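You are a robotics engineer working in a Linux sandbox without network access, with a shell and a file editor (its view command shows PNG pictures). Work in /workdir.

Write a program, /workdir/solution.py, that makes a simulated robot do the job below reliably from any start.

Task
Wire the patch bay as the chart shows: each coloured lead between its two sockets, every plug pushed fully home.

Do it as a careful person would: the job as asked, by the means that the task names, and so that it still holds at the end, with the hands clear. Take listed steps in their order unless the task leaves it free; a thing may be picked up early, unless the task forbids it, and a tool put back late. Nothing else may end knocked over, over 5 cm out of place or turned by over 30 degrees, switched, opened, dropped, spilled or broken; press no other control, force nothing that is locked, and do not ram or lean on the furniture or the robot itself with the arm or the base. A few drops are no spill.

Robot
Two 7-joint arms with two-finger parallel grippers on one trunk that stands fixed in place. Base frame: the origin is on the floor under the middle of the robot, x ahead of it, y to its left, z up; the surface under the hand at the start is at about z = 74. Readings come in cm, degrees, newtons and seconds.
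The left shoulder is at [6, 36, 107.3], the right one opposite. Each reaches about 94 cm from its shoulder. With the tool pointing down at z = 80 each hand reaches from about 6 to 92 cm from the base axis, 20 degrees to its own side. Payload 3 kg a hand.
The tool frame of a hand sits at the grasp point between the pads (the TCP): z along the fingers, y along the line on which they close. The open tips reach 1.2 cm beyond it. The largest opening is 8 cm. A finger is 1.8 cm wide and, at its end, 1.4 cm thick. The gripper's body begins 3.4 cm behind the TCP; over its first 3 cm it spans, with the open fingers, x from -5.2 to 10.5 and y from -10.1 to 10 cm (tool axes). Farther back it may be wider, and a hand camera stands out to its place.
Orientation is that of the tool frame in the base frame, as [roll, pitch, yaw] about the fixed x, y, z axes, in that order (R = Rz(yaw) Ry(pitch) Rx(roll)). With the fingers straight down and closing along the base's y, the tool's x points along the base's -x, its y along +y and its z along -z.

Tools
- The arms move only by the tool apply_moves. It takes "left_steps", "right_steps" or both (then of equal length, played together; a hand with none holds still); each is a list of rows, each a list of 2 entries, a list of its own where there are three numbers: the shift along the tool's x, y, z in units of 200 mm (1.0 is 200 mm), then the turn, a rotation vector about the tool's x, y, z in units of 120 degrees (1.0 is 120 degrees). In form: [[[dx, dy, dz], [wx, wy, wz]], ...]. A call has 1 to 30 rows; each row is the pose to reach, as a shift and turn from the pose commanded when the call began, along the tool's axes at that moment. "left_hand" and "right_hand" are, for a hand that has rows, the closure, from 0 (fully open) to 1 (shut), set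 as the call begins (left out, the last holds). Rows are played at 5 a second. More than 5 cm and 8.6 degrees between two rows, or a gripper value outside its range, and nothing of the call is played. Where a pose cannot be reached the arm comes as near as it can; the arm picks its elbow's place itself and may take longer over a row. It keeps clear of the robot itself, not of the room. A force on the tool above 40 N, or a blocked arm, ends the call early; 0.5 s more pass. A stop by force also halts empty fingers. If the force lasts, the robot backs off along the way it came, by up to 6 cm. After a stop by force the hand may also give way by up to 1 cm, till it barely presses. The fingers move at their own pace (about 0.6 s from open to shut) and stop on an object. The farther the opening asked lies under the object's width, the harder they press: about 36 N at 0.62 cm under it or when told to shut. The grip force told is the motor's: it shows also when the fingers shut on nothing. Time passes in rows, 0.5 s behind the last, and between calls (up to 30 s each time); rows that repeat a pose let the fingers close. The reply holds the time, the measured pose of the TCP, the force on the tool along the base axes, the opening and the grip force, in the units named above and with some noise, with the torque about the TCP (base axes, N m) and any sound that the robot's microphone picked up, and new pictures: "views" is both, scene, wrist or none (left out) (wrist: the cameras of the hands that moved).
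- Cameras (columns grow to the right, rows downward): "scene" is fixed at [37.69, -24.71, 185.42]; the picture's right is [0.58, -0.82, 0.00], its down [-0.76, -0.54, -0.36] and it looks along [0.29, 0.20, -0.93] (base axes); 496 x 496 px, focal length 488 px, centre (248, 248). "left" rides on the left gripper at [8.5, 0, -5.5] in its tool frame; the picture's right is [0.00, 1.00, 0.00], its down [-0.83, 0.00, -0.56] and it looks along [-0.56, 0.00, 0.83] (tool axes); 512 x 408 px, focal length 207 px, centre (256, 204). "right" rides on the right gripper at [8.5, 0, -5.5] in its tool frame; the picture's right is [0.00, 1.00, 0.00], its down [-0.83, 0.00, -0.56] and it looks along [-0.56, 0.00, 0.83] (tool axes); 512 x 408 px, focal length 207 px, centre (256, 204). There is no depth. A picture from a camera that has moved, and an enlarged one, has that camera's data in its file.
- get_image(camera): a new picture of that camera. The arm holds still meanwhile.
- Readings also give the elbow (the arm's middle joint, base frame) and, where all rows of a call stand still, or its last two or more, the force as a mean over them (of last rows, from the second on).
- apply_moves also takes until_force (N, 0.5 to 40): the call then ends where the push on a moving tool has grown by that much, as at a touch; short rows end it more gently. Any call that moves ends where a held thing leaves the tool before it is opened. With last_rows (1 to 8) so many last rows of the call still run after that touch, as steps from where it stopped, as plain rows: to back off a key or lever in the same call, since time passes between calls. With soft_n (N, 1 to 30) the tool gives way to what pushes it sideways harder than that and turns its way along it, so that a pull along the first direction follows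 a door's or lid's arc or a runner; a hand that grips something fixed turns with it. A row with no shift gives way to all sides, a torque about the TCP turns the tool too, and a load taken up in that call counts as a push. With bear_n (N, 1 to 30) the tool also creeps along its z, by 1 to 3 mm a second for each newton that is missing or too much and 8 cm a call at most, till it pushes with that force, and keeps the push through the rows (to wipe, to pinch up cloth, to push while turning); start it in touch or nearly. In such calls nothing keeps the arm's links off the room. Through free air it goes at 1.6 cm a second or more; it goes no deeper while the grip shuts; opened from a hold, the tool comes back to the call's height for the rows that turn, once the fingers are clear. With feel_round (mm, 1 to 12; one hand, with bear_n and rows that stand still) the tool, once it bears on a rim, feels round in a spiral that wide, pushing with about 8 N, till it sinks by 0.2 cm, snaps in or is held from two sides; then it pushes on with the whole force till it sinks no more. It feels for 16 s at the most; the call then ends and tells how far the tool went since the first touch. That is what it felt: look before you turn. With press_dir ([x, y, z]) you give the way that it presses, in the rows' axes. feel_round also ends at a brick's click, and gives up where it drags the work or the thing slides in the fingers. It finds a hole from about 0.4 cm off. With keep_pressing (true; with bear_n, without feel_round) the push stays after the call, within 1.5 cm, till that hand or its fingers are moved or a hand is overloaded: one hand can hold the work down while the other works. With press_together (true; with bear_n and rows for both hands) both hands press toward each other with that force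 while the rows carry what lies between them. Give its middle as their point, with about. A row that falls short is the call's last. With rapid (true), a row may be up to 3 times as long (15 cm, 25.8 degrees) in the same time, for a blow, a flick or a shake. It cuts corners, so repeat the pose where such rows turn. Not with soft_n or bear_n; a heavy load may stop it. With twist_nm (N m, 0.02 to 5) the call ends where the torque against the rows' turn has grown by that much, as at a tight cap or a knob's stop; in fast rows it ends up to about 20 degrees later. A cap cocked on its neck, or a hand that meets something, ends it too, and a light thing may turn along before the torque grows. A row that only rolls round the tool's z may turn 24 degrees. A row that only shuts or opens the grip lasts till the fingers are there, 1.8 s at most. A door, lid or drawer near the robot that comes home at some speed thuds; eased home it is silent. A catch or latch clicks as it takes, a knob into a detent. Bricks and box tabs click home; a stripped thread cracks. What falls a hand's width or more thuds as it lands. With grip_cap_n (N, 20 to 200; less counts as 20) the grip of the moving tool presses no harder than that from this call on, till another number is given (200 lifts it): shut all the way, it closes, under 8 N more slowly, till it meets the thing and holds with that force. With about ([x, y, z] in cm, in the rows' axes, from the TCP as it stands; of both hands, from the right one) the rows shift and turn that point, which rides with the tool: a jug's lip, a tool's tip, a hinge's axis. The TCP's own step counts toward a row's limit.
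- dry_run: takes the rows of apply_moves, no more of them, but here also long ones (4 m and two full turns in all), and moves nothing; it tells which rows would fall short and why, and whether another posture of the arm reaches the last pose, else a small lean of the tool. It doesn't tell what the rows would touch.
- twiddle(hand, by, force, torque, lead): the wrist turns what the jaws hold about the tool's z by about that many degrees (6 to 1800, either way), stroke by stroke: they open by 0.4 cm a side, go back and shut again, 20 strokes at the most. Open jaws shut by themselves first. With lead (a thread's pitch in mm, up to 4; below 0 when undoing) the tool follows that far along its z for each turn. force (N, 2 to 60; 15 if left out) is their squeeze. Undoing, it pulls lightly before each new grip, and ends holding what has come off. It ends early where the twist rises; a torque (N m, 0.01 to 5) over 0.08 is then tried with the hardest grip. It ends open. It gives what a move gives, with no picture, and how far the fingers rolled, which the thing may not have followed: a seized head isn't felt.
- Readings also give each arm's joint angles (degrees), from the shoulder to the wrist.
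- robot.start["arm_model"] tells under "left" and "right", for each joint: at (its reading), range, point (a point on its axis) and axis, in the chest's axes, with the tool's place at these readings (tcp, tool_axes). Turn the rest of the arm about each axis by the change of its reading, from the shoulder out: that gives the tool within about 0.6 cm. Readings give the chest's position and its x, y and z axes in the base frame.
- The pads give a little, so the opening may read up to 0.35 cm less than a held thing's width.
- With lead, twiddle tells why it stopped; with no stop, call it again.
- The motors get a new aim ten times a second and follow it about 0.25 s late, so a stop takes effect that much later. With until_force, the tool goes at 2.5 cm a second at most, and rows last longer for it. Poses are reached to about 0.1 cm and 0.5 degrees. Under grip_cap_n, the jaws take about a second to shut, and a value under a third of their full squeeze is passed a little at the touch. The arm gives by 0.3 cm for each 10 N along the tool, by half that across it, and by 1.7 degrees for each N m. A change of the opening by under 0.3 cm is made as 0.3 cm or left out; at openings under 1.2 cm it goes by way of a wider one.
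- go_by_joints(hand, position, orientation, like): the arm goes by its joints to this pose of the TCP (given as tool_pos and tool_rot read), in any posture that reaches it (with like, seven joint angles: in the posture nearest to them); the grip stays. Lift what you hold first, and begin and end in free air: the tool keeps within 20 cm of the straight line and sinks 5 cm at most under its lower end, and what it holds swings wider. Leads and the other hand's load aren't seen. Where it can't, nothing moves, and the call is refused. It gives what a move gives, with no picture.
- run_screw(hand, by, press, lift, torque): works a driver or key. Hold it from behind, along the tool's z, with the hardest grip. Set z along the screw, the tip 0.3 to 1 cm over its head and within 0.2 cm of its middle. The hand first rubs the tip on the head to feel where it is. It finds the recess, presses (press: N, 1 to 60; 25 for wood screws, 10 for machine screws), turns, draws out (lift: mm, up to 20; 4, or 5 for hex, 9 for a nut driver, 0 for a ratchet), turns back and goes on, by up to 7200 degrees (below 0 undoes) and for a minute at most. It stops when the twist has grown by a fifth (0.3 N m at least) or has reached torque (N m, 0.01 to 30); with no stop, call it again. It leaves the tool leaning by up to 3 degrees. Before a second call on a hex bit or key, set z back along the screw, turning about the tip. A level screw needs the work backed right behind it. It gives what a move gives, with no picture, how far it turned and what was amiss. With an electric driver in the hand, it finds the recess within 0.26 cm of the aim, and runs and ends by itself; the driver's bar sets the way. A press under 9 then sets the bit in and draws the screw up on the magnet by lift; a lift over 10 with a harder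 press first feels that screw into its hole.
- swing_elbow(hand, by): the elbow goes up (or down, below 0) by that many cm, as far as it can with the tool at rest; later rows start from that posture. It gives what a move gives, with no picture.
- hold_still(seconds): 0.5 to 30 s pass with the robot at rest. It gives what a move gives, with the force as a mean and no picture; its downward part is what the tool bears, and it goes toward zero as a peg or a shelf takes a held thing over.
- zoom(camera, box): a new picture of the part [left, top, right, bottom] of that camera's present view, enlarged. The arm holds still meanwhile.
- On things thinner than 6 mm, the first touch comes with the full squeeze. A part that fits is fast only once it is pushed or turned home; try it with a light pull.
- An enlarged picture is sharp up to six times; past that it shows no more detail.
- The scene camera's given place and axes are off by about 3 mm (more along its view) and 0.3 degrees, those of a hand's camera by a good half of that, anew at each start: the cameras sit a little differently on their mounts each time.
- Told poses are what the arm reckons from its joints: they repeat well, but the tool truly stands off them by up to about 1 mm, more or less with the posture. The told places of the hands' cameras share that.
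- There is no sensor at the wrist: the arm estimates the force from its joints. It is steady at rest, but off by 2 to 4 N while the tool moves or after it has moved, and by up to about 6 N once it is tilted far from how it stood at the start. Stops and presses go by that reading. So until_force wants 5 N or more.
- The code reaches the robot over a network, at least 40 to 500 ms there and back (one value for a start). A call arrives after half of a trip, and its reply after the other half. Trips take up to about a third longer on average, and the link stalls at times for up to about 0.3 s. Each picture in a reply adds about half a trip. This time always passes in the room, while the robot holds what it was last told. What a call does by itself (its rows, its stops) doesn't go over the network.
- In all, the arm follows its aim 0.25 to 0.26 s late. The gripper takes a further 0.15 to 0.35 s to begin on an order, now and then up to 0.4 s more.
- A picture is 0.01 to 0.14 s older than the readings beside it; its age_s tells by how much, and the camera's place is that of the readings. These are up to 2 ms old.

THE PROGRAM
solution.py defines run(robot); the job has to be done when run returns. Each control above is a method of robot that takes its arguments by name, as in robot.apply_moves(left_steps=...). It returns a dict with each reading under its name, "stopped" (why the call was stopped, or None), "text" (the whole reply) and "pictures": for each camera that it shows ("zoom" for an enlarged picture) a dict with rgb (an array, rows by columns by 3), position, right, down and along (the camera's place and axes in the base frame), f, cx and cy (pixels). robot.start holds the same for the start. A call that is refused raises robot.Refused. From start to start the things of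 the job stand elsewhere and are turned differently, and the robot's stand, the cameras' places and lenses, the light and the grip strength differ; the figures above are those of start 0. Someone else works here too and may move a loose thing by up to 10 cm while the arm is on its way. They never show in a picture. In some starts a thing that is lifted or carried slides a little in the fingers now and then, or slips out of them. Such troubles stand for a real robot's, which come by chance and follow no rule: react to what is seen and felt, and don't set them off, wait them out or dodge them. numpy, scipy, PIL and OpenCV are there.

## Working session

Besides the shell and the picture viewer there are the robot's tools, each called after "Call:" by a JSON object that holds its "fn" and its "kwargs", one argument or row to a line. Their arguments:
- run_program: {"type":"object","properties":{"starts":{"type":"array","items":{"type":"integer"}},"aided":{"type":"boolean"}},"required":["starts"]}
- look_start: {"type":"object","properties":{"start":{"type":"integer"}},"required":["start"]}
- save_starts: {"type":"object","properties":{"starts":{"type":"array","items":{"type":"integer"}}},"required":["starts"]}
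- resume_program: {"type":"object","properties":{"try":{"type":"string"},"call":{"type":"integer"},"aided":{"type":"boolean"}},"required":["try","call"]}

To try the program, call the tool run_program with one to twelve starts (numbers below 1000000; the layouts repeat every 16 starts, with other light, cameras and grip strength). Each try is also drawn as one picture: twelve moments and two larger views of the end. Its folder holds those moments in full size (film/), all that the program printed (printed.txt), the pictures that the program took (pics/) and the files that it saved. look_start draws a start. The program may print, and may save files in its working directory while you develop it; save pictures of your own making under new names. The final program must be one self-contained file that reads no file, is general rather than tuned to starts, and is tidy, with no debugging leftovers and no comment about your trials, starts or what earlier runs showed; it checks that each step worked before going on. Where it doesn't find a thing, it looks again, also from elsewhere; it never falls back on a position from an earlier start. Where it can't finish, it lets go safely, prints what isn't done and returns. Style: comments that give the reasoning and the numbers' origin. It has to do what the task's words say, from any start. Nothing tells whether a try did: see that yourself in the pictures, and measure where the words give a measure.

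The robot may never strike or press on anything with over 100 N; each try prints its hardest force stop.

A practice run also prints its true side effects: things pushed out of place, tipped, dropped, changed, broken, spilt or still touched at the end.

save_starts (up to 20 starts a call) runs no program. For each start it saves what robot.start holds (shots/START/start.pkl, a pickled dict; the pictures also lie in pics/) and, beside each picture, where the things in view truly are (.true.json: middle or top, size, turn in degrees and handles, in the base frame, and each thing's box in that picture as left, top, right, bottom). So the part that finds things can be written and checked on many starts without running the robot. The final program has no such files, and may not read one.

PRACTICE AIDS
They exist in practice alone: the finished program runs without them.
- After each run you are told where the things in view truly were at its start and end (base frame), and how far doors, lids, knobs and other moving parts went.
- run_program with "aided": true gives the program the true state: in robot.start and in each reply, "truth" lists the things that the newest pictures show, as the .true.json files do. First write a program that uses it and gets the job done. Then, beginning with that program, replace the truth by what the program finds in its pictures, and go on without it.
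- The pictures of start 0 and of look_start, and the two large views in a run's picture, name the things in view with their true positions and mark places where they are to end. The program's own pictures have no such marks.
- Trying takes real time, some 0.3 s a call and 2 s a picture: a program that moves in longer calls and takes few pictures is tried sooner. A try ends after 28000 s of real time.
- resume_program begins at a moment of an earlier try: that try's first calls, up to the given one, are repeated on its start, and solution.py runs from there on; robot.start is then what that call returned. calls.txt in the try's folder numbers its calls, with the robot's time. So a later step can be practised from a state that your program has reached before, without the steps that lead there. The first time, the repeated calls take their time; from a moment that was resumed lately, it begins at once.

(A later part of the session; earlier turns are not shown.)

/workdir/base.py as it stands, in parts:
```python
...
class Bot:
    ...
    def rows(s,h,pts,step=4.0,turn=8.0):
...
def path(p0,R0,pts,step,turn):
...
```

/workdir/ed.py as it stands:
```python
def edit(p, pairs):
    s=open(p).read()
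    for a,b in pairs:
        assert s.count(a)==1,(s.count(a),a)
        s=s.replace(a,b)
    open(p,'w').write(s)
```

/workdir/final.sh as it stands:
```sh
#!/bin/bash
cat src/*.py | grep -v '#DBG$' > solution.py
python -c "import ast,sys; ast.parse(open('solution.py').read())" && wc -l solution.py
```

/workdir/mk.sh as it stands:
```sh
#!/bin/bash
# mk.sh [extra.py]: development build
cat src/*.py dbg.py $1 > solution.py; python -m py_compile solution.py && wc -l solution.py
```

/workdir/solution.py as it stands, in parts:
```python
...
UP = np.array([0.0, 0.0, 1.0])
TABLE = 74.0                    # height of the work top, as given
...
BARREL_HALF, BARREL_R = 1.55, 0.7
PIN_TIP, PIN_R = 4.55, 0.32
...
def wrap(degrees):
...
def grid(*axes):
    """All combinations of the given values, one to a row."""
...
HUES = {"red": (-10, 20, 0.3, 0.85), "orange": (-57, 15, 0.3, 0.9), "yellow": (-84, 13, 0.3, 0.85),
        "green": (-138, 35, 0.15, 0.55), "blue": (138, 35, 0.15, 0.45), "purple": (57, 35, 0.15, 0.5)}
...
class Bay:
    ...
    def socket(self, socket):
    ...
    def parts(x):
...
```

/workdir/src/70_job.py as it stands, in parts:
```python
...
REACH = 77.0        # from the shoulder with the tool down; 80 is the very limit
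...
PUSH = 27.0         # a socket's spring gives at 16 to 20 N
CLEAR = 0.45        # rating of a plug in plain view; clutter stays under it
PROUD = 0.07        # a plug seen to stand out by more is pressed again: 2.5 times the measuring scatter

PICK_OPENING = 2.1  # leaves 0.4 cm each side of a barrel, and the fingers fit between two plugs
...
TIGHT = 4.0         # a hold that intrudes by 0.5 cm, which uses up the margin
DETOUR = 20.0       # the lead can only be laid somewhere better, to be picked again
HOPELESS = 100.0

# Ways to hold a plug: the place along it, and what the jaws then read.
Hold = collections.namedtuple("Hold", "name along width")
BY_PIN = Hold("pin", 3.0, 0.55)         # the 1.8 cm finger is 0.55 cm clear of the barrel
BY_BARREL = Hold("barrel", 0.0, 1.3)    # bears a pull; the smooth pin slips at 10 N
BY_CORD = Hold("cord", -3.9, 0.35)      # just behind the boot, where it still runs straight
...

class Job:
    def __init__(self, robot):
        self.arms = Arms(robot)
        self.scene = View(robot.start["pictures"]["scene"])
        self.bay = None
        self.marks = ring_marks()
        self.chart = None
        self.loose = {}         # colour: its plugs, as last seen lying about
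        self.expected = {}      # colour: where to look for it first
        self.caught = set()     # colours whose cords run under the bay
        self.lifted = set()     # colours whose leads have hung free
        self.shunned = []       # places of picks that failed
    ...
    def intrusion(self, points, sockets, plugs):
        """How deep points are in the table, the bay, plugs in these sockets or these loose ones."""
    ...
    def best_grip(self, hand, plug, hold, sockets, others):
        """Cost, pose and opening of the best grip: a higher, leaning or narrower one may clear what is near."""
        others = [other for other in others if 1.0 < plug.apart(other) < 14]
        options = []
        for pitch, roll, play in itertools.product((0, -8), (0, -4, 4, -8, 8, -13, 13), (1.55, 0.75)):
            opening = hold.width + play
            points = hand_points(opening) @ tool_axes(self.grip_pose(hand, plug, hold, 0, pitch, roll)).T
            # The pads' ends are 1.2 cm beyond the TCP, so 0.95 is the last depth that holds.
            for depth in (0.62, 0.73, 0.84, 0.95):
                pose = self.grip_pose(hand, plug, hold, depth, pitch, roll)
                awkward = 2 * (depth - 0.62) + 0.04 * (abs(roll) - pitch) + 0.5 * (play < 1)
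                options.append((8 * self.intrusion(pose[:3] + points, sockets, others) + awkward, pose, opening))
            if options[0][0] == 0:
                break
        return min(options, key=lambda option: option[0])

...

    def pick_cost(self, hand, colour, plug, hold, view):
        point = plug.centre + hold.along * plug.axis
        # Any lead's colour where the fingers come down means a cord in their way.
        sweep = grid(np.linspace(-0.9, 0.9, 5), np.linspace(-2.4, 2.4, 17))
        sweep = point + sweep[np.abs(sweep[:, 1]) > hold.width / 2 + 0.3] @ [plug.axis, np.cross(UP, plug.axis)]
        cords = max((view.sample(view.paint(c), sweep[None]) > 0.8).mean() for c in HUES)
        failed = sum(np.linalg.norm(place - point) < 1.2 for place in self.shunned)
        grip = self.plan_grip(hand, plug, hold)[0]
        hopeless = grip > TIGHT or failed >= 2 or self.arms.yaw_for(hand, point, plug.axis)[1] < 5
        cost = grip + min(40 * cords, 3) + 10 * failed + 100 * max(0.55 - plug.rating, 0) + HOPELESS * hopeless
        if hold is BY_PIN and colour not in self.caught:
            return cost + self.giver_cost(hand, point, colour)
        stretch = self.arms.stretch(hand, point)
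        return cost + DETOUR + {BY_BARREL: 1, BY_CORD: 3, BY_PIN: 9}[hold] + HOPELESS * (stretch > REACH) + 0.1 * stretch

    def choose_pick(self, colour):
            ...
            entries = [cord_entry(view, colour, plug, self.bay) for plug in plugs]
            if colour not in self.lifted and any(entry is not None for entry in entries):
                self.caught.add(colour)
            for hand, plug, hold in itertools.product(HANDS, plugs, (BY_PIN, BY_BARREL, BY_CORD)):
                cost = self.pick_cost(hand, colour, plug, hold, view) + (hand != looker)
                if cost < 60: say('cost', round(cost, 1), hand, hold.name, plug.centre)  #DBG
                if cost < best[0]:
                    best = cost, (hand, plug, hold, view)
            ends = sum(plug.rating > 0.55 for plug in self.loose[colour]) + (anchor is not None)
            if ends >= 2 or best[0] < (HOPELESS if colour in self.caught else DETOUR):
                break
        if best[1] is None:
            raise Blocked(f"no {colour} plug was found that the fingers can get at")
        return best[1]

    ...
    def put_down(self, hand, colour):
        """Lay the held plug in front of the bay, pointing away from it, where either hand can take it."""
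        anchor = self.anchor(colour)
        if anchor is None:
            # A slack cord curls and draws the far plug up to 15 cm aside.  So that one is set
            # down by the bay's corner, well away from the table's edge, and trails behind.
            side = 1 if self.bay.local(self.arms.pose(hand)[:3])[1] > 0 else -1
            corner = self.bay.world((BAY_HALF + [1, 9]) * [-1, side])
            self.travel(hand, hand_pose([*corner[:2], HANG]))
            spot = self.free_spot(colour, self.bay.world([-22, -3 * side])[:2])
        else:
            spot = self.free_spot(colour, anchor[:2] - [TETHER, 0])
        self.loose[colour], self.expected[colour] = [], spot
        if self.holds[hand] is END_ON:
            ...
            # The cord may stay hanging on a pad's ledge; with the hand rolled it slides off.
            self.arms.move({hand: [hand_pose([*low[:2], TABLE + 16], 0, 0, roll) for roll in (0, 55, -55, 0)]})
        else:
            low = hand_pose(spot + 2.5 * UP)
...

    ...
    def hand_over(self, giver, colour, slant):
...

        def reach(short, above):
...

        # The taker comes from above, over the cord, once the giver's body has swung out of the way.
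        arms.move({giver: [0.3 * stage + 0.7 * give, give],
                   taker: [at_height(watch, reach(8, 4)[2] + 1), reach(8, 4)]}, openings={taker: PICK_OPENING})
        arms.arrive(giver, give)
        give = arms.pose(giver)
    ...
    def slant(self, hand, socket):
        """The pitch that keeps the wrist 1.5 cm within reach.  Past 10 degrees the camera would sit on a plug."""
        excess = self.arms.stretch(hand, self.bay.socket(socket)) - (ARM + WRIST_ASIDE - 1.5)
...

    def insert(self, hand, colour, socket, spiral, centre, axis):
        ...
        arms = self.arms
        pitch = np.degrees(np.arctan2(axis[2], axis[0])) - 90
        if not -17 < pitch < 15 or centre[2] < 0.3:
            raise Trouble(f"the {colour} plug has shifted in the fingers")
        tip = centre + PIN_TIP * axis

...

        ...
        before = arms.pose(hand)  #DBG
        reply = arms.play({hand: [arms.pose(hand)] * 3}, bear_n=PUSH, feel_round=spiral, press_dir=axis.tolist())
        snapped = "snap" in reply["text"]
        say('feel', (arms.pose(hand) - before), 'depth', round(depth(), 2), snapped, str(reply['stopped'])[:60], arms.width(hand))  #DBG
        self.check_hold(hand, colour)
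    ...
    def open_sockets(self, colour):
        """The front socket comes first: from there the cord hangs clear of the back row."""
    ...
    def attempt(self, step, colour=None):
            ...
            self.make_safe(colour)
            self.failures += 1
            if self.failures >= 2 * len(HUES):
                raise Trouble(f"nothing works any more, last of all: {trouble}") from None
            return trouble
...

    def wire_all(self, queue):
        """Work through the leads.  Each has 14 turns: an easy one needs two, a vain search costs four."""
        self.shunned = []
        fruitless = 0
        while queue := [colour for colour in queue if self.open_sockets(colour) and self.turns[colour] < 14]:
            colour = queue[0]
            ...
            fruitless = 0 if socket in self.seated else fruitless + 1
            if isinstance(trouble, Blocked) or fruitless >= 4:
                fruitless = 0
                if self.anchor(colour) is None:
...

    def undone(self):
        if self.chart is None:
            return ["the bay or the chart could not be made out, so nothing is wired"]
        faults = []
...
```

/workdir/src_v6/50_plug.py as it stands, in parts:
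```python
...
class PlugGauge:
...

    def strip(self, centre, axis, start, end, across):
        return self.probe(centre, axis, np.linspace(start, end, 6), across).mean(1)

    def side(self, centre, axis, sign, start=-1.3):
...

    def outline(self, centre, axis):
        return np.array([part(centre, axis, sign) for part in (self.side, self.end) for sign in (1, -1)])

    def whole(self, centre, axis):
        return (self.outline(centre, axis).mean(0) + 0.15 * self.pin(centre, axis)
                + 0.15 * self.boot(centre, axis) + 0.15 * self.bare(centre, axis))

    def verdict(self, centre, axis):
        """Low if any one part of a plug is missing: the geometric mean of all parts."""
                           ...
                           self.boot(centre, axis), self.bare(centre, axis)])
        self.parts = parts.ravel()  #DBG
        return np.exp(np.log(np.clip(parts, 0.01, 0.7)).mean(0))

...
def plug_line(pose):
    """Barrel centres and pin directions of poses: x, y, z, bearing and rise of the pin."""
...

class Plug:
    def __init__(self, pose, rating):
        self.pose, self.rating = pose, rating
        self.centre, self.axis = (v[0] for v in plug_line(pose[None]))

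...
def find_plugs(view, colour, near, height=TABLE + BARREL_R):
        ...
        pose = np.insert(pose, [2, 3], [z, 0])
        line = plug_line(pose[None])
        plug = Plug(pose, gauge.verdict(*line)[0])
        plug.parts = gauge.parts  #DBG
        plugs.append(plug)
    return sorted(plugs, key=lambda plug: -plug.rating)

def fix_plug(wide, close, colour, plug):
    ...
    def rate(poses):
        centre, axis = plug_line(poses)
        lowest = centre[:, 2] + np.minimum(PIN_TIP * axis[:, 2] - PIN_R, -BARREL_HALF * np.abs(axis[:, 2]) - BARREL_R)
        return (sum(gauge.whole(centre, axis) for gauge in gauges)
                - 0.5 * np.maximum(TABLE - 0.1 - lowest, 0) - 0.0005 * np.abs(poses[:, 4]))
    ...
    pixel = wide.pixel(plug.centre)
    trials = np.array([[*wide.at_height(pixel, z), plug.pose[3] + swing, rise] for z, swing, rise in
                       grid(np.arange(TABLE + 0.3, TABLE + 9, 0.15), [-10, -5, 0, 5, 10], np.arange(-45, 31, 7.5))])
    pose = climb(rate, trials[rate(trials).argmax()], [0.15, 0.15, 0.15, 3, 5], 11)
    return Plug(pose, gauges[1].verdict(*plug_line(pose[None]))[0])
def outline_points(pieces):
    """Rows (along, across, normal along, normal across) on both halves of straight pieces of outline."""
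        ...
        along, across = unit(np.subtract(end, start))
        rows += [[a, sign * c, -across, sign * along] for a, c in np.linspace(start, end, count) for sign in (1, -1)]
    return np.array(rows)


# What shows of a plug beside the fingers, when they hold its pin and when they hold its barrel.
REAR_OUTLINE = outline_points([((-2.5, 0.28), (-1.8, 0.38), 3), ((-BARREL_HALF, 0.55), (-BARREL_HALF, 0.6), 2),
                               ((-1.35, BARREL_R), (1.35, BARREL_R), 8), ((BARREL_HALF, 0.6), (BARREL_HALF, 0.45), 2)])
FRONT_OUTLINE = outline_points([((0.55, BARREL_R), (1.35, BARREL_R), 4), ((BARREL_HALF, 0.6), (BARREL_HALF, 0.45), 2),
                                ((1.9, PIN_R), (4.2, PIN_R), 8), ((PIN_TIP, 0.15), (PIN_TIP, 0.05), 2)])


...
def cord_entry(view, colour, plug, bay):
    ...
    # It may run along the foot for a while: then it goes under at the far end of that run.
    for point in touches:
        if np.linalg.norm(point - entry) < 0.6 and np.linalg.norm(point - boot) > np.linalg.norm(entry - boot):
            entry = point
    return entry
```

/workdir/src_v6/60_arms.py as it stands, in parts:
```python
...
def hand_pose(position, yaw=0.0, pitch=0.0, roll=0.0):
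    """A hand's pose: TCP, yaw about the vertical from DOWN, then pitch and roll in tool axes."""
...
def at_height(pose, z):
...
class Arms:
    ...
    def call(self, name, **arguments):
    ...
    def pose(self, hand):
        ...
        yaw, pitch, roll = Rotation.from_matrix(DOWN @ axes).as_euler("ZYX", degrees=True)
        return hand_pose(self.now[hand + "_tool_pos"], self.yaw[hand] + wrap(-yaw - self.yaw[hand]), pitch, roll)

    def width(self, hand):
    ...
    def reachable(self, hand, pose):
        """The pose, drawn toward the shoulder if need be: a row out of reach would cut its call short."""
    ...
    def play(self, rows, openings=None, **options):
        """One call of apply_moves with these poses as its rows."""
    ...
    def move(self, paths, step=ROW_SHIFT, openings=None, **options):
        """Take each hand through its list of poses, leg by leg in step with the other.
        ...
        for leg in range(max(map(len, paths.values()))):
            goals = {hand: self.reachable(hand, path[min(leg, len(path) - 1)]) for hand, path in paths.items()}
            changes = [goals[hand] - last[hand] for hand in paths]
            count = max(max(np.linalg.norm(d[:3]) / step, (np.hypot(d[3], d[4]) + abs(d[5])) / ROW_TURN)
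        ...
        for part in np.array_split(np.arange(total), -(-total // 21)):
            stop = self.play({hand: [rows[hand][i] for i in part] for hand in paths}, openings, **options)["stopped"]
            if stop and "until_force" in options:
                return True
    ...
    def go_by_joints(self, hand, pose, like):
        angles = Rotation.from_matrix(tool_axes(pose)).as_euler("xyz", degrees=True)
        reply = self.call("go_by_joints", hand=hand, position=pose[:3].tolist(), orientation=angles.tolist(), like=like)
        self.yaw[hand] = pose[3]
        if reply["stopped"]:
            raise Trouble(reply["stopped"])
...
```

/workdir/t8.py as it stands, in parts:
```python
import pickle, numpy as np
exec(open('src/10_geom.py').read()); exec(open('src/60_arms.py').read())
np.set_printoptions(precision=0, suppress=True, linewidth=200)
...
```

```bash
cd /workdir && cat > /tmp/edits2.py <<'EOF'
from ed import edit
edit('src/50_plug.py', [
('''        lowest = centre[:, 2] + np.minimum(PIN_TIP * axis[:, 2] - PIN_R, -BARREL_HALF * np.abs(axis[:, 2]) - BARREL_R)
''','''        # No part of it can be in the table, and of two equal fits the flatter is likelier.
        lowest = centre[:, 2] + np.minimum(PIN_TIP * axis[:, 2] - PIN_R,
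                                           -BARREL_HALF * np.abs(axis[:, 2]) - BARREL_R)
'''),
('''    trials = np.array([[*wide.at_height(pixel, z), plug.pose[3] + swing, rise] for z, swing, rise in
                       grid(np.arange(TABLE + 0.3, TABLE + 9, 0.15), [-10, -5, 0, 5, 10], np.arange(-45, 31, 7.5))])
''','''    choices = grid(np.arange(TABLE + 0.3, TABLE + 9, 0.15), [-10, -5, 0, 5, 10], np.arange(-45, 31, 7.5))
    trials = np.array([[*wide.at_height(pixel, z), plug.pose[3] + swing, rise] for z, swing, rise in choices])
'''),
('''        rows += [[a, sign * c, -across, sign * along] for a, c in np.linspace(start, end, count) for sign in (1, -1)]
''','''        rows += [[a, sign * c, -across, sign * along]
                 for a, c in np.linspace(start, end, count) for sign in (1, -1)]
'''),
('''REAR_OUTLINE = outline_points([((-2.5, 0.28), (-1.8, 0.38), 3), ((-BARREL_HALF, 0.55), (-BARREL_HALF, 0.6), 2),
                               ((-1.35, BARREL_R), (1.35, BARREL_R), 8), ((BARREL_HALF, 0.6), (BARREL_HALF, 0.45), 2)])
FRONT_OUTLINE = outline_points([((0.55, BARREL_R), (1.35, BARREL_R), 4), ((BARREL_HALF, 0.6), (BARREL_HALF, 0.45), 2),
                                ((1.9, PIN_R), (4.2, PIN_R), 8), ((PIN_TIP, 0.15), (PIN_TIP, 0.05), 2)])
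''','''REAR_OUTLINE = outline_points([((-2.5, 0.28), (-1.8, 0.38), 3),                     # boot
                               ((-BARREL_HALF, 0.55), (-BARREL_HALF, 0.6), 2),      # barrel: rear end,
                               ((-1.35, BARREL_R), (1.35, BARREL_R), 8),            # side,
                               ((BARREL_HALF, 0.6), (BARREL_HALF, 0.45), 2)])       # front end
FRONT_OUTLINE = outline_points([((0.55, BARREL_R), (1.35, BARREL_R), 4),            # barrel: side,
                                ((BARREL_HALF, 0.6), (BARREL_HALF, 0.45), 2),       # front end
                                ((1.9, PIN_R), (4.2, PIN_R), 8),                    # pin: side,
                                ((PIN_TIP, 0.15), (PIN_TIP, 0.05), 2)])             # tip
'''),
('''    for point in touches:
        if np.linalg.norm(point - entry) < 0.6 and np.linalg.norm(point - boot) > np.linalg.norm(entry - boot):
            entry = point
''','''    for point in touches:
        farther = np.linalg.norm(point - boot) > np.linalg.norm(entry - boot)
        if farther and np.linalg.norm(point - entry) < 0.6:
            entry = point
'''),
('''        line = plug_line(pose[None])
        plug = Plug(pose, gauge.verdict(*line)[0])
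        plug.parts = gauge.parts  #DBG
        plugs.append(plug)
''','''        plugs.append(Plug(pose, gauge.verdict(*plug_line(pose[None]))[0]))
'''),
('''        self.parts = parts.ravel()  #DBG
''',''),
('''    def outline(self, centre, axis):
        return''','''    def outline(self, centre, axis):
        """Fall of the colour across the barrel's four edges."""
        return'''),
('''    def whole(self, centre, axis):
        return''','''    def whole(self, centre, axis):
        """The rating to search by: the barrel fixes the place, the rest tells which end is which."""
        return'''),
('''    def strip(self, centre, axis, start, end, across):
''','''    def strip(self, centre, axis, start, end, across):
        """Mean of the layers (colour, light, tint) on a line along each trial plug."""
'''),
('''class Plug:
    def __init__''','''class Plug:
    """A plug that lies about, and how clearly it was seen."""

    def __init__'''),
])
edit('src/60_arms.py', [
('''        return hand_pose(self.now[hand + "_tool_pos"], self.yaw[hand] + wrap(-yaw - self.yaw[hand]), pitch, roll)
''','''        yaw = self.yaw[hand] + wrap(-yaw - self.yaw[hand])
        return hand_pose(self.now[hand + "_tool_pos"], yaw, pitch, roll)
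'''),
('''            goals = {hand: self.reachable(hand, path[min(leg, len(path) - 1)]) for hand, path in paths.items()}
''','''            goals = {hand: self.reachable(hand, path[:leg + 1][-1]) for hand, path in paths.items()}
'''),
('''            stop = self.play({hand: [rows[hand][i] for i in part] for hand in paths}, openings, **options)["stopped"]
''','''            piece = {hand: [rows[hand][i] for i in part] for hand in paths}
            stop = self.play(piece, openings, **options)["stopped"]
'''),
('''        reply = self.call("go_by_joints", hand=hand, position=pose[:3].tolist(), orientation=angles.tolist(), like=like)
''','''        reply = self.call("go_by_joints", hand=hand, position=pose[:3].tolist(),
                          orientation=angles.tolist(), like=like)
'''),
])
edit('src/70_job.py', [
('''        """Cost, pose and opening of the best grip: a higher, leaning or narrower one may clear what is near."""''',
 '''        """Cost, pose and opening of the best grip: a high, leaning or narrow one may clear what is near."""'''),
('''                options.append((8 * self.intrusion(pose[:3] + points, sockets, others) + awkward, pose, opening))
''','''                intrusion = self.intrusion(pose[:3] + points, sockets, others)
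                options.append((TIGHT * intrusion / 0.5 + awkward, pose, opening))
'''),
('''        sweep = point + sweep[np.abs(sweep[:, 1]) > hold.width / 2 + 0.3] @ [plug.axis, np.cross(UP, plug.axis)]
''','''        sweep = sweep[np.abs(sweep[:, 1]) > hold.width / 2 + 0.3]
        sweep = point + sweep @ [plug.axis, np.cross(UP, plug.axis)]
'''),
('''        cost = grip + min(40 * cords, 3) + 10 * failed + 100 * max(0.55 - plug.rating, 0) + HOPELESS * hopeless
''','''        doubt = max(SURE - plug.rating, 0)
        cost = grip + min(40 * cords, 3) + 10 * failed + 100 * doubt + HOPELESS * hopeless
'''),
('''        stretch = self.arms.stretch(hand, point)
        return cost + DETOUR + {BY_BARREL: 1, BY_CORD: 3, BY_PIN: 9}[hold] + HOPELESS * (stretch > REACH) + 0.1 * stretch
''','''        # A lead that is only moved may have to be pulled free, so the firmest hold is the cheapest.
        cost += DETOUR + {BY_BARREL: 1, BY_CORD: 3, BY_PIN: 9}[hold]
        stretch = self.arms.stretch(hand, point)
        return cost + HOPELESS * (stretch > REACH) + 0.1 * stretch
'''),
('''    def pick_cost(self, hand, colour, plug, hold, view):
''','''    def pick_cost(self, hand, colour, plug, hold, view):
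        """What speaks against this way of taking the plug."""
'''),
('''sum(plug.rating > 0.55 for''','''sum(plug.rating > SURE for'''),
('''CLEAR = 0.45        # rating of a plug in plain view; clutter stays under it
''','''CLEAR = 0.45        # least rating of a plug; clutter stays under it
SURE = 0.55         # rating of a plug that nothing hides; 0.7 is the highest there is
'''),
('''            self.arms.move({hand: [hand_pose([*low[:2], TABLE + 16], 0, 0, roll) for roll in (0, 55, -55, 0)]})
''','''            top = [*low[:2], TABLE + 16]
            self.arms.move({hand: [hand_pose(top, roll=roll) for roll in (0, 55, -55, 0)]})
'''),
('''        arms.move({giver: [0.3 * stage + 0.7 * give, give],
                   taker: [at_height(watch, reach(8, 4)[2] + 1), reach(8, 4)]}, openings={taker: PICK_OPENING})
''','''        ready = reach(8, 4)
        arms.move({giver: [0.3 * stage + 0.7 * give, give], taker: [at_height(watch, ready[2] + 1), ready]},
                  openings={taker: PICK_OPENING})
'''),
('''        """The pitch that keeps the wrist 1.5 cm within reach.  Past 10 degrees the camera would sit on a plug."""''',
 '''        """The pitch that keeps the wrist 1.5 cm within reach; past 10 degrees the camera meets a plug."""'''),
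('''        reply = arms.play({hand: [arms.pose(hand)] * 3}, bear_n=PUSH, feel_round=spiral, press_dir=axis.tolist())
''','''        reply = arms.play({hand: [arms.pose(hand)] * 3},
                          bear_n=PUSH, feel_round=spiral, press_dir=axis.tolist())
'''),
('''class Job:
    def __init__''','''class Job:
    """What is known of the table, and the steps of the work."""

    def __init__'''),
('''            self.failures += 1
            if self.failures >= 2 * len(HUES):
''','''            self.failures += 1
            if self.failures >= PATIENCE:
'''),
('''self.turns[colour] < 14]:''','''self.turns[colour] < TURNS]:'''),
('''        """Work through the leads.  Each has 14 turns: an easy one needs two, a vain search costs four."""''',
 '''        """Work through the leads, each until it is wired or its turns are used up."""'''),
('''HOPELESS = 100.0
''','''HOPELESS = 100.0

TURNS = 14          # for one lead: an easy one needs two, and a vain search costs four
PATIENCE = 12       # failed steps in a row (two for each lead) after which going on would only do harm
'''),
('''    def undone(self):
''','''    def undone(self):
        """What is missing of the job, in words."""
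'''),
('''        if not -17 < pitch < 15 or centre[2] < 0.3:
''','''        # Past these limits the hand's body would meet the plugs beside the socket.
        if not -17 < pitch < 15 or centre[2] < 0.3:
'''),
])
EOF
PYTHONPATH=. python /tmp/edits2.py; ./final.sh; python lint.py; awk 'length > 110 {print FILENAME": "FNR": "length": "$0}' solution.py; grep -n -i "start\b.*#\|#.*\(trial\|tried\|run\b\|runs\b\|earlier\|test\)" solution.py
```

```text
1707 solution.py
unused ['__init__', '__init__', '__init__', '__init__', '__init__', '__init__']
attrs unused set()
parking {'self'}
watch_pose {'self'}
solution.py: 1615: 112:         while queue := [colour for colour in queue if self.open_sockets(colour) and self.turns[colour] < TURNS]:
645:    # It may run along the foot for a while: then it goes under at the far end of that run.
838:BY_CORD = Hold("cord", -3.9, 0.35)      # just behind the boot, where it still runs straight
868:        self.caught = set()     # colours whose cords run under the bay
1028:            # If it runs under the bay, the hand has to rise at that edge, best before cords stand there.
```

```bash
cd /workdir && cat > /tmp/edits3.py <<'EOF'
from ed import edit
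edit('src/70_job.py', [
('''        while queue := [colour for colour in queue if self.open_sockets(colour) and self.turns[colour] < TURNS]:
            colour = queue[0]
            say('=====', colour, self.open_sockets(colour)[0])  #DBG
            socket = self.open_sockets(colour)[0]
''','''        while queue := [c for c in queue if self.open_sockets(c) and self.turns[c] < TURNS]:
            colour = queue[0]
            socket = self.open_sockets(colour)[0]
            say('=====', colour, socket)  #DBG
'''),
('''            if isinstance(trouble, Blocked) or fruitless >= 4:
''','''            # Moving a lead and picking it afresh takes two turns; after twice that, something else is needed.
            if isinstance(trouble, Blocked) or fruitless >= 4:
'''),
])
EOF
PYTHONPATH=. python /tmp/edits3.py; ./final.sh; python lint.py; awk 'length > 110 {print FILENAME": "FNR": "length": "$0}' solution.py; cp solution.py final_a.py; cp -r src src_v7; sed -n 1395,1480p solution.py; ls runs/035_start80; head -c 1500 runs/035_start80/calls.txt
```

```text
1708 solution.py
unused ['__init__', '__init__', '__init__', '__init__', '__init__', '__init__']
attrs unused set()
parking {'self'}
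watch_pose {'self'}
        return min(HANDS, key=lambda hand: self.arms.stretch(hand, self.bay.socket(socket)))

    def can_plug(self, hand, socket):
        return hand == self.nearer_hand(socket) or self.arms.stretch(hand, self.bay.socket(socket)) <= REACH

    def slant(self, hand, socket):
        """The pitch that keeps the wrist 1.5 cm within reach; past 10 degrees the camera meets a plug."""
        excess = self.arms.stretch(hand, self.bay.socket(socket)) - (ARM + WRIST_ASIDE - 1.5)
        return -np.clip(np.degrees(excess / WRIST_BEHIND), 0, 10)

    def insert(self, hand, colour, socket, spiral, centre, axis):
        """Push the plug, which lies so in tool axes, into the socket and let go; gives whether it went in."""
        arms = self.arms
        pitch = np.degrees(np.arctan2(axis[2], axis[0])) - 90
        # Past these limits the hand's body would meet the plugs beside the socket.
        if not -17 < pitch < 15 or centre[2] < 0.3:
            raise Trouble(f"the {colour} plug has shifted in the fingers")
        tip = centre + PIN_TIP * axis

        def aim(height):
            pose = hand_pose(self.bay.socket(socket) + height * UP, self.bay.yaw, pitch)
            return shifted(pose, -tool_axes(pose) @ tip)

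        def depth():
            pose = arms.pose(hand)
            return self.bay.socket(socket)[2] - (pose[:3] + tool_axes(pose) @ tip)[2]

        for height in (7.0, 13.0):
            self.travel(hand, aim(height))
            view = arms.look(hand)
            if self.track_bay(view):
                break
        else:
            raise Trouble("the bay can't be made out")
        ring = self.bay.socket(socket) + 0.2 * UP + BARREL_R * heading(np.arange(0, 360, 15))
        crossed = max(view.sample(view.paint(c), ring[None]).max() for c in HUES) > 0.6
        arms.move({hand: [aim(max(-depth(), 5.0)), aim(0.7)]}, 1.6)
        arms.arrive(hand, aim(0.7))
        self.check_hold(hand, colour)
        reply = arms.play({hand: [arms.pose(hand)] * 3},
                          bear_n=PUSH, feel_round=spiral, press_dir=axis.tolist())
        snapped = "snap" in reply["text"]
        self.check_hold(hand, colour)
        # On a cord that lies across the ring, a plug may snap in and still stand 0.1 cm proud.
        if (crossed or not snapped) and depth() > 0.5:
            snapped |= self.push(hand)
            self.check_hold(hand, colour)
        # The pin is 3 cm long.  Half of that in is in, and the inspection sees to the rest.
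        if not snapped and depth() < 1.8:
            arms.move({hand: [shifted(arms.pose(hand), 3 * UP)]}, 2.0)
            self.rise(hand)
            return False
        self.seated[socket] = colour
        self.let_go(hand)
        if not snapped:
            self.press_home(hand, socket)
        return True

    def push(self, hand):
        """Push on a plug that binds; gives whether it snapped home.

        The hand yields sideways, so that the socket steers it.  It also twists to and fro, which
        works out a cord that lies across the socket's ring and is pinched under the barrel.
        """
        pose = self.arms.pose(hand)
        twists = [0] * 4 + [7, 14, 7, 0, -7, -14, -7, 0] * 2 + [0]
        reply = self.arms.play({hand: [pose + [0, 0, 0, twist, 0, 0] for twist in twists]},
                               bear_n=30, soft_n=2, press_dir=(-UP @ tool_axes(pose)).tolist())
        return "snap" in reply["text"]

    def let_go(self, hand):
        # 2.5 cm frees the barrel and keeps the fingers off the plugs next to it.
        self.arms.grip(hand, 2.5)
        self.rise(hand)

    def take_seated(self, hand, socket):
        """Close the fingers on the barrel of a plug that stands in its socket; gives whether it is there."""
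        arms = self.arms
        slant = self.slant(hand, socket)
        self.travel(hand, hand_pose(self.bay.socket(socket) + 15 * UP, self.bay.yaw, slant), 2.5)
        self.track_bay(arms.look(hand))
        height = SEATED_TOP - BARREL_HALF - END_ON.along + self.proud.get(socket, 0.0)
        pose = hand_pose(self.bay.socket(socket) + height * UP, self.bay.yaw, slant)
        arms.move({hand: [shifted(pose, 10 * UP), shifted(pose, 4 * UP)]}, 1.6)
        arms.move({hand: [pose]}, 0.5, until_force=15)
        self.take(hand, END_ON)
c002.pkl
c002_left.jpg
c003.pkl
c003_right.jpg
c005.pkl
c005_left.jpg
c006.pkl
c006_right.jpg
c008.pkl
c008_left.jpg
c009.pkl
c009_right.jpg
c011.pkl
c011_zoom.jpg
c013.pkl
c013_zoom.jpg
c014.pkl
c014_zoom.jpg
c018.pkl
c018_zoom.jpg
c020.pkl
c020_zoom.jpg
c036.pkl
c036_zoom.jpg
c044.pkl
c044_zoom.jpg
c046.pkl
c046_zoom.jpg
c053.pkl
c053_zoom.jpg
c059.pkl
c059_zoom.jpg
c061.pkl
c061_right.jpg
c070.pkl
c070_zoom.jpg
c074.pkl
c074_zoom.jpg
c076.pkl
c076_zoom.jpg
c081.pkl
c081_zoom.jpg
c087.pkl
c087_zoom.jpg
c089.pkl
c089_right.jpg
c097.pkl
c097_zoom.jpg
c101.pkl
c101_zoom.jpg
c103.pkl
c103_zoom.jpg
c110.pkl
c110_zoom.jpg
c116.pkl
c116_zoom.jpg
c118.pkl
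c118_left.jpg
c127.pkl
c127_zoom.jpg
c130.pkl
c130_zoom.jpg
c132.pkl
c132_zoom.jpg
c137.pkl
c137_zoom.jpg
c143.pkl
c143_zoom.jpg
c145.pkl
c145_left.jpg
c153.pkl
c153_zoom.jpg
c157.pkl
c157_zoom.jpg
c159.pkl
c159_zoom.jpg
c166.pkl
c166_zoom.jpg
c172.pkl
c172_zoom.jpg
c174.pkl
c174_left.jpg
c184.pkl
c184_zoom.jpg
c186.pkl
c186_left.jpg
c196.pkl
c196_zoom.jpg
c200.pkl
c200_zoom.jpg
c202.pkl
c202_zoom.jpg
c207.pkl
c207_zoom.jpg
c213.pkl
c213_zoom.jpg
c215.pkl
c215_right.jpg
c223.pkl
c223_zoom.jpg
c227.pkl
c227_zoom.jpg
c229.pkl
c229_zoom.jpg
c235.pkl
c235_zoom.jpg
c241.pkl
c241_zoom.jpg
c243.pkl
c243_right.jpg
c251.pkl
c251_zoom.jpg
c254.pkl
c254_zoom.jpg
c256.pkl
c256_zoom.jpg
c261.pkl
c261_zoom.jpg
c267.pkl
c267_zoom.jpg
c269.pkl
c269_left.jpg
c277.pkl
c277_zoom.jpg
c282.pkl
c282_zoom.jpg
c284.pkl
c284_zoom.jpg
c291.pkl
c291_zoom.jpg
c297.pkl
c297_zoom.jpg
c299.pkl
c299_left.jpg
c307.pkl
c307_zoom.jpg
c311.pkl
c311_zoom.jpg
c313.pkl
c313_zoom.jpg
c318.pkl
c318_zoom.jpg
c324.pkl
c324_zoom.jpg
c326.pkl
c326_left.jpg
c334.pkl
c334_zoom.jpg
c338.pkl
c338_zoom.jpg
c340.pkl
c340_zoom.jpg
c347.pkl
c347_zoom.jpg
c353.pkl
c353_zoom.jpg
c355.pkl
c355_right.jpg
c363.pkl
c363_zoom.jpg
c367.pkl
c367_zoom.jpg
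c369.pkl
c369_zoom.jpg
c374.pkl
c374_zoom.jpg
c380.pkl
c380_zoom.jpg
c382.pkl
c382_left.jpg
c390.pkl
c390_zoom.jpg
c394.pkl
c394_zoom.jpg
c395.pkl
c395_zoom.jpg
c397.pkl
c397_zoom.jpg
c398.pkl
c398_zoom.jpg
c400.pkl
c400_zoom.jpg
c401.pkl
c401_zoom.jpg
c405.pkl
c405_right.jpg
c415.pkl
c415_zoom.jpg
c418.pkl
c418_right.jpg
c429.pkl
c429_zoom.jpg
c432.pkl
c432_left.jpg
c442.pkl
c442_zoom.jpg
c445.pkl
c445_zoom.jpg
c446.pkl
c446_zoom.jpg
c448.pkl
c448_zoom.jpg
c449.pkl
c449_zoom.jpg
c451.pkl
c451_zoom.jpg
c452.pkl
c452_zoom.jpg
c456.pkl
c456_right.jpg
c467.pkl
c467_zoom.jpg
c470.pkl
c470_left.jpg
c480.pkl
c480_zoom.jpg
c483.pkl
c483_right.jpg
c493.pkl
c493_zoom.jpg
c496.pkl
c496_zoom.jpg
c497.pkl
c497_zoom.jpg
c499.pkl
c499_zoom.jpg
c500.pkl
c500_zoom.jpg
c502.pkl
c502_zoom.jpg
c503.pkl
c503_zoom.jpg
calls.txt
film
film.png
final.pkl
log.txt
pics
printed.txt
solution.py
trace.txt
1 4.2 s apply_moves
2 4.4 s get_image
3 4.5 s get_image
4 7.6 s apply_moves
5 7.7 s get_image
6 7.9 s get_image
7 10.2 s apply_moves
8 10.3 s get_image
9 10.5 s get_image
10 12.5 s apply_moves
11 12.6 s zoom
12 15.2 s apply_moves
13 15.3 s zoom
14 16.3 s zoom
15 19.5 s go_by_joints
16 21.6 s go_by_joints
17 23.6 s apply_moves
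18 23.7 s zoom
19 26.7 s apply_moves
20 26.8 s zoom
21 28.5 s apply_moves
22 31.7 s apply_moves
23 32.9 s apply_moves
24 35.3 s apply_moves
25 36.7 s apply_moves
26 38.3 s apply_moves
27 39.7 s apply_moves
28 41.1 s apply_moves
29 42.6 s apply_moves
30 44.0 s apply_moves
31 45.4 s apply_moves
32 46.8 s apply_moves
33 48.4 s apply_moves
34 49.8 s apply_moves
35 51.2 s apply_moves
36 51.3 s zoom
37 53.0 s apply_moves
38 56.2 s apply_moves
39 59.6 s apply_moves
40 61.0 s apply_moves
41 63.0 s apply_moves
42 66.2 s go_by_joints
43 68.4 s apply_moves
44 68.5 s zoom
45 71.2 s apply_moves
46 71.3 s zoom
47 72.9 s apply_moves
48 76.1 s apply_moves
49 77.3 s apply_moves
50 88.8 s apply_moves
51 90.8 s apply_moves
52 95.2 s apply_moves
53 95.3 s zoom
54 99.1 s apply_moves
55 101.7 s apply_moves
56 102.7 s apply_moves
57 103.9 s apply_moves
58 107.7 s apply_moves
59 107.8 s zoom
60 110.8 s apply_moves
61 110.9 s get_image
62 112.8 s apply_moves
63 117.9 s apply_moves
64 119.1 s apply_moves
65 121.6 s apply_moves
66 123.7 s apply_moves
67 124.7 s apply_moves
68 129.1 s apply_moves
69 130.3 s apply_moves
70 130.4 s zoom
71 133.5 s go_by_joints
72 134.8 s go_by_joints
```

```bash
cd /workdir && ./mk.sh
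```

```text
1772 solution.py
```

Call:
{"fn": "run_program", "kwargs": {
  "starts": [100,103,104,107,108,110]
}}

```text
start 100: the program ran to its end; ended at 105 s after 76 calls; force stops 0; side effects: none; picture: runs/043_start100/film.png
truly, at the start (base frame, cm): red patch lead middle [54.7, 24.7, 74.5]; red plug middle [43.2, 23.1, 74.7], turned 109.0 degrees; red plug middle [44.7, 19.2, 74.7], turned -60.0 degrees; blue patch lead middle [76.1, -48.2, 74.3]; blue plug middle [66.2, -42.4, 74.7], turned 49.0 degrees; blue plug middle [64.5, -46.3, 74.7], turned 62.0 degrees; yellow patch lead middle [58.4, -16.8, 74.3]; yellow plug middle [48.2, -11.0, 74.7], turned -106.0 degrees; yellow plug middle [46.9, -15.0, 74.7], turned 69.0 degrees; green patch lead middle [77.7, 37.2, 74.3]; green plug middle [66.0, 37.8, 74.7], turned 75.0 degrees; green plug middle [66.6, 33.7, 74.7], turned -71.0 degrees; orange patch lead middle [63.8, -21.8, 74.4]; orange plug middle [52.5, -23.4, 74.7], turned -155.0 degrees; orange plug middle [53.1, -26.8, 74.7], turned -73.0 degrees; purple patch lead middle [66.8, 23.9, 74.3]
truly, at the end (base frame, cm): red patch lead middle [54.7, 24.7, 74.5]; red plug middle [43.2, 23.1, 74.7], turned 109.0 degrees; red plug middle [44.7, 19.2, 74.7], turned -60.0 degrees; blue patch lead middle [76.1, -48.2, 74.3]; blue plug middle [66.2, -42.4, 74.7], turned 49.0 degrees; blue plug middle [64.5, -46.3, 74.7], turned 62.0 degrees; yellow patch lead middle [58.4, -16.8, 74.3]; yellow plug middle [48.2, -11.0, 74.7], turned -106.0 degrees; yellow plug middle [46.9, -15.0, 74.7], turned 69.0 degrees; green patch lead middle [77.7, 37.2, 74.3]; green plug middle [66.0, 37.8, 74.7], turned 75.0 degrees;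 green plug middle [66.6, 33.7, 74.7], turned -71.0 degrees; orange patch lead middle [63.8, -21.8, 74.4]; orange plug middle [52.5, -23.4, 74.7], turned -155.0 degrees; orange plug middle [53.1, -26.8, 74.7], turned -73.0 degrees; purple patch lead middle [66.8, 23.9, 74.3]
Looking again: the chart could not be read.
Looking again: the chart could not be read.
Looking again: the chart could not be read.
Looking again: the chart could not be read.
Not done: the bay or the chart could not be made out, so nothing is wired.

start 103: the program ran to its end; ended at 1102 s after 523 calls; force stops 3, the hardest at 40 N; side effects: none; picture: runs/043_start103/film.png
truly, at the start (base frame, cm): red patch lead middle [76.6, 31.4, 74.3]; red plug middle [68.1, 39.5, 74.7], turned 13.0 degrees; red plug middle [65.8, 35.9, 74.7], turned -113.0 degrees; blue patch lead middle [74.0, -29.9, 74.3]; blue plug middle [62.5, -29.1, 74.7], turned 17.0 degrees; blue plug middle [62.9, -33.3, 74.7], turned 87.0 degrees; yellow patch lead middle [69.3, -14.8, 74.3]; yellow plug middle [57.8, -12.7, 74.7], turned 73.0 degrees; yellow plug middle [57.8, -16.9, 74.7], turned 79.0 degrees; green patch lead middle [59.5, 41.1, 74.3]; green plug middle [47.8, 41.6, 74.7], turned 72.0 degrees; green plug middle [48.4, 37.4, 74.7], turned -58.0 degrees; orange patch lead middle [73.6, -21.3, 74.3]; orange plug middle [62.0, -20.1, 74.7], turned 62.0 degrees; orange plug middle [62.3, -24.3, 74.7], turned 83.0 degrees; purple patch lead middle [53.8, 10.5, 74.3]
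truly, at the end (base frame, cm): red patch lead middle [57.9, 19.8, 81.8]; red plug middle [65.0, 18.3, 79.5], turned -71.0 degrees; red plug middle [57.0, 14.3, 79.5], turned -17.0 degrees; blue patch lead middle [59.1, 10.4, 83.0]; blue plug middle [57.0, 18.3, 79.5], turned 1.0 degrees; blue plug middle [65.0, 14.1, 79.5], turned 60.0 degrees; yellow patch lead middle [57.8, 10.0, 81.0]; yellow plug middle [64.9, 10.0, 79.5], turned -122.0 degrees; yellow plug middle [56.8, 2.0, 79.5], turned -14.0 degrees; green patch lead middle [60.7, 12.2, 82.1]; green plug middle [64.8, 6.0, 79.5], turned -88.0 degrees; green plug middle [56.9, 10.2, 79.5], turned -71.0 degrees; orange patch lead middle [57.0, 0.5, 82.5]; orange plug middle [64.8, 1.9, 79.5], turned -63.0 degrees; orange plug middle [56.7, -6.2, 79.5], turned -7.0 degrees; purple patch lead middle [59.8, 4.5, 81.2]

start 104: the program ran to its end; ended at 1054 s after 494 calls; force stops 0; side effects: none; picture: runs/043_start104/film.png
truly, at the start (base frame, cm): red patch lead middle [82.5, 33.3, 74.3]; red plug middle [70.9, 34.3, 74.7], turned -55.0 degrees; red plug middle [71.3, 30.1, 74.7], turned -77.0 degrees; blue patch lead middle [82.9, -31.8, 74.3]; blue plug middle [71.6, -34.4, 74.7], turned 34.0 degrees; blue plug middle [73.3, -38.3, 74.7], turned 104.0 degrees; yellow patch lead middle [76.0, -16.5, 74.3]; yellow plug middle [64.4, -17.8, 74.7], turned 105.0 degrees; yellow plug middle [65.6, -21.8, 74.7], turned 104.0 degrees; green patch lead middle [61.2, 40.2, 74.3]; green plug middle [49.7, 38.4, 74.7], turned 87.0 degrees; green plug middle [51.0, 34.5, 74.7], turned -59.0 degrees; orange patch lead middle [65.0, -27.1, 74.3]; orange plug middle [53.7, -24.3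, 74.7], turned 54.0 degrees; orange plug middle [53.4, -28.5, 74.7], turned 75.0 degrees; purple patch lead middle [60.5, 19.5, 74.3]
truly, at the end (base frame, cm): red patch lead middle [68.1, 15.7, 81.7]; red plug middle [74.8, 14.0, 79.5], turned -58.0 degrees; red plug middle [66.7, 10.1, 79.5], turned -4.0 degrees; blue patch lead middle [67.9, 8.3, 84.8]; blue plug middle [66.8, 14.2, 79.5], turned -2.0 degrees; blue plug middle [74.7, 9.9, 79.5], turned 47.0 degrees; yellow patch lead middle [71.0, 3.8, 81.9]; yellow plug middle [74.6, 5.8, 79.5], turned -63.0 degrees; yellow plug middle [66.3, -2.2, 79.5], turned -44.0 degrees; green patch lead middle [72.1, 7.6, 83.0]; green plug middle [66.6, 6.0, 79.5], turned 1.0 degrees; green plug middle [74.5, 1.7, 79.5], turned 108.0 degrees; orange patch lead middle [65.5, -4.1, 87.2]; orange plug middle [66.1, -10.4, 79.5], turned 0.0 degrees; orange plug middle [74.4, -2.4, 79.5], turned 125.0 degrees; purple patch lead middle [66.5, -2.8, 82.1]

start 107: the program ran to its end; ended at 871 s after 391 calls; force stops 0; side effects: none; picture: runs/043_start107/film.png
truly, at the start (base frame, cm): red patch lead middle [66.2, 20.6, 74.3]; red plug middle [54.9, 23.4, 74.7], turned -59.0 degrees; red plug middle [54.7, 19.2, 74.7], turned -83.0 degrees; blue patch lead middle [56.5, -32.4, 74.3]; blue plug middle [44.9, -31.4, 74.7], turned 71.0 degrees; blue plug middle [45.3, -35.6, 74.7], turned 74.0 degrees; yellow patch lead middle [56.5, -19.4, 74.3]; yellow plug middle [45.0, -21.1, 74.7], turned -20.0 degrees; yellow plug middle [46.3, -25.1, 74.7], turned 96.0 degrees; green patch lead middle [73.7, 30.9, 74.3]; green plug middle [62.7, 34.7, 74.7], turned 60.0 degrees; green plug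 middle [62.1, 30.5, 74.7], turned -87.0 degrees; orange patch lead middle [66.9, -32.9, 74.4]; orange plug middle [56.4, -27.9, 74.7], turned 71.0 degrees; orange plug middle [55.3, -32.1, 74.7], turned 140.0 degrees; purple patch lead middle [79.0, 13.1, 74.3]
truly, at the end (base frame, cm): red patch lead middle [62.9, 4.7, 85.1]; red plug middle [71.1, 4.1, 79.5], turned -54.0 degrees; red plug middle [63.2, -0.3, 79.5], turned 4.0 degrees; blue patch lead middle [63.9, 4.8, 81.9]; blue plug middle [63.1, 3.8, 79.5], turned 2.0 degrees; blue plug middle [71.2, 0.1, 79.5], turned 59.0 degrees; yellow patch lead middle [65.7, -12.3, 83.7]; yellow plug middle [63.7, -12.6, 79.5], turned 143.0 degrees; yellow plug middle [71.4, -4.0, 79.5], turned 152.0 degrees; green patch lead middle [66.6, -10.4, 85.3]; green plug middle [71.5, -8.2, 79.5], turned -112.0 degrees; green plug middle [63.4, -4.4, 79.5], turned 4.0 degrees; orange patch lead middle [63.0, -14.6, 82.1]; orange plug middle [64.0, -20.7, 79.5], turned 5.0 degrees; orange plug middle [71.7, -12.2, 79.5], turned 57.0 degrees; purple patch lead middle [64.4, -15.5, 84.5]

start 108: the program ran to its end; ended at 1017 s after 453 calls; force stops 1, the hardest at 40 N; side effects: none; picture: runs/043_start108/film.png
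truly, at the start (base frame, cm): red patch lead middle [58.4, 34.3, 74.3]; red plug middle [46.7, 33.6, 74.7], turned -57.0 degrees; red plug middle [47.7, 29.5, 74.7], turned -69.0 degrees; blue patch lead middle [66.3, -37.9, 74.3]; blue plug middle [54.7, -37.7, 74.7], turned 20.0 degrees; blue plug middle [55.4, -41.8, 74.7], turned 90.0 degrees; yellow patch lead middle [58.8, -14.1, 74.3]; yellow plug middle [47.1, -14.3, 74.7], turned 99.0 degrees; yellow plug middle [48.0, -18.4, 74.7], turned 89.0 degrees; green patch lead middle [75.0, 40.8, 74.3]; green plug middle [63.6, 43.5, 74.7], turned 62.0 degrees; green plug middle [63.4, 39.4, 74.7], turned -81.0 degrees; orange patch lead middle [60.4, -23.9, 74.3]; orange plug middle [48.8, -24.6, 74.7], turned 71.0 degrees; orange plug middle [49.8, -28.7, 74.7], turned 93.0 degrees; purple patch lead middle [58.1, 21.7, 74.3]
truly, at the end (base frame, cm): red patch lead middle [61.1, 15.3, 82.2]; red plug middle [68.0, 13.9, 79.5], turned -119.0 degrees; red plug middle [60.7, 8.7, 79.5], turned 5.0 degrees; blue patch lead middle [60.6, 7.2, 85.3]; blue plug middle [60.1, 12.7, 79.5], turned 3.0 degrees; blue plug middle [68.6, 9.9, 79.5], turned 56.0 degrees; yellow patch lead middle [70.4, 2.4, 81.0]; yellow plug middle [69.2, 5.8, 79.5], turned -69.0 degrees; yellow plug middle [62.5, -3.5, 79.5], turned -74.0 degrees; green patch lead middle [61.5, -1.0, 84.7]; green plug middle [69.8, 1.7, 79.5], turned -57.0 degrees; green plug middle [61.3, 4.6, 79.5], turned 14.0 degrees; orange patch lead middle [61.2, -5.4, 84.1]; orange plug middle [63.7, -11.6, 79.5], turned 13.0 degrees; orange plug middle [70.4, -2.3, 79.5], turned 145.0 degrees; purple patch lead middle [68.0, -5.0, 82.3]

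start 110: the program ran to its end; ended at 867 s after 430 calls; force stops 0; side effects: none; picture: runs/043_start110/film.png
truly, at the start (base frame, cm): red patch lead middle [60.2, 34.8, 74.3]; red plug middle [49.4, 39.0, 74.7], turned -71.0 degrees; red plug middle [48.6, 34.9, 74.7], turned -93.0 degrees; blue patch lead middle [68.5, -36.1, 74.3]; blue plug middle [58.8, -29.7, 74.7], turned -12.0 degrees; blue plug middle [57.2, -33.6, 74.7], turned 58.0 degrees; yellow patch lead middle [61.4, -9.8, 74.3]; yellow plug middle [49.7, -9.5, 74.7], turned 96.0 degrees; yellow plug middle [50.4, -13.7, 74.7], turned 95.0 degrees; green patch lead middle [81.4, 52.9, 74.3]; green plug middle [70.0, 50.1, 74.7], turned 92.0 degrees; green plug middle [71.8, 46.3, 74.7], turned -54.0 degrees; orange patch lead middle [64.6, -19.4, 74.3]; orange plug middle [52.9, -18.8, 74.7], turned 65.0 degrees; orange plug middle [53.5, -23.0, 74.7], turned 86.0 degrees; purple patch lead middle [57.8, 20.9, 74.3]
truly, at the end (base frame, cm): red patch lead middle [65.1, 21.5, 80.7]; red plug middle [60.6, 15.8, 79.5], turned -4.0 degrees; red plug middle [68.9, 19.2, 79.5], turned 122.0 degrees; blue patch lead middle [61.4, 17.6, 89.4]; blue plug middle [68.6, 15.1, 79.5], turned -154.0 degrees; blue plug middle [61.0, 19.9, 79.5], turned -12.0 degrees; yellow patch lead middle [61.5, 10.5, 81.6]; yellow plug middle [59.6, 3.6, 79.5], turned -140.0 degrees; yellow plug middle [68.2, 11.0, 79.5], turned 21.0 degrees; green patch lead middle [64.5, 13.3, 83.9]; green plug middle [60.3, 11.7, 79.5], turned -10.0 degrees; green plug middle [67.9, 6.9, 79.5], turned 89.0 degrees; orange patch lead middle [63.9, 0.7, 82.1]; orange plug middle [58.9, -4.6,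 79.5], turned -12.0 degrees; orange plug middle [67.6, 2.9, 79.5], turned 125.0 degrees; purple patch lead middle [62.1, -1.9, 82.5]
```

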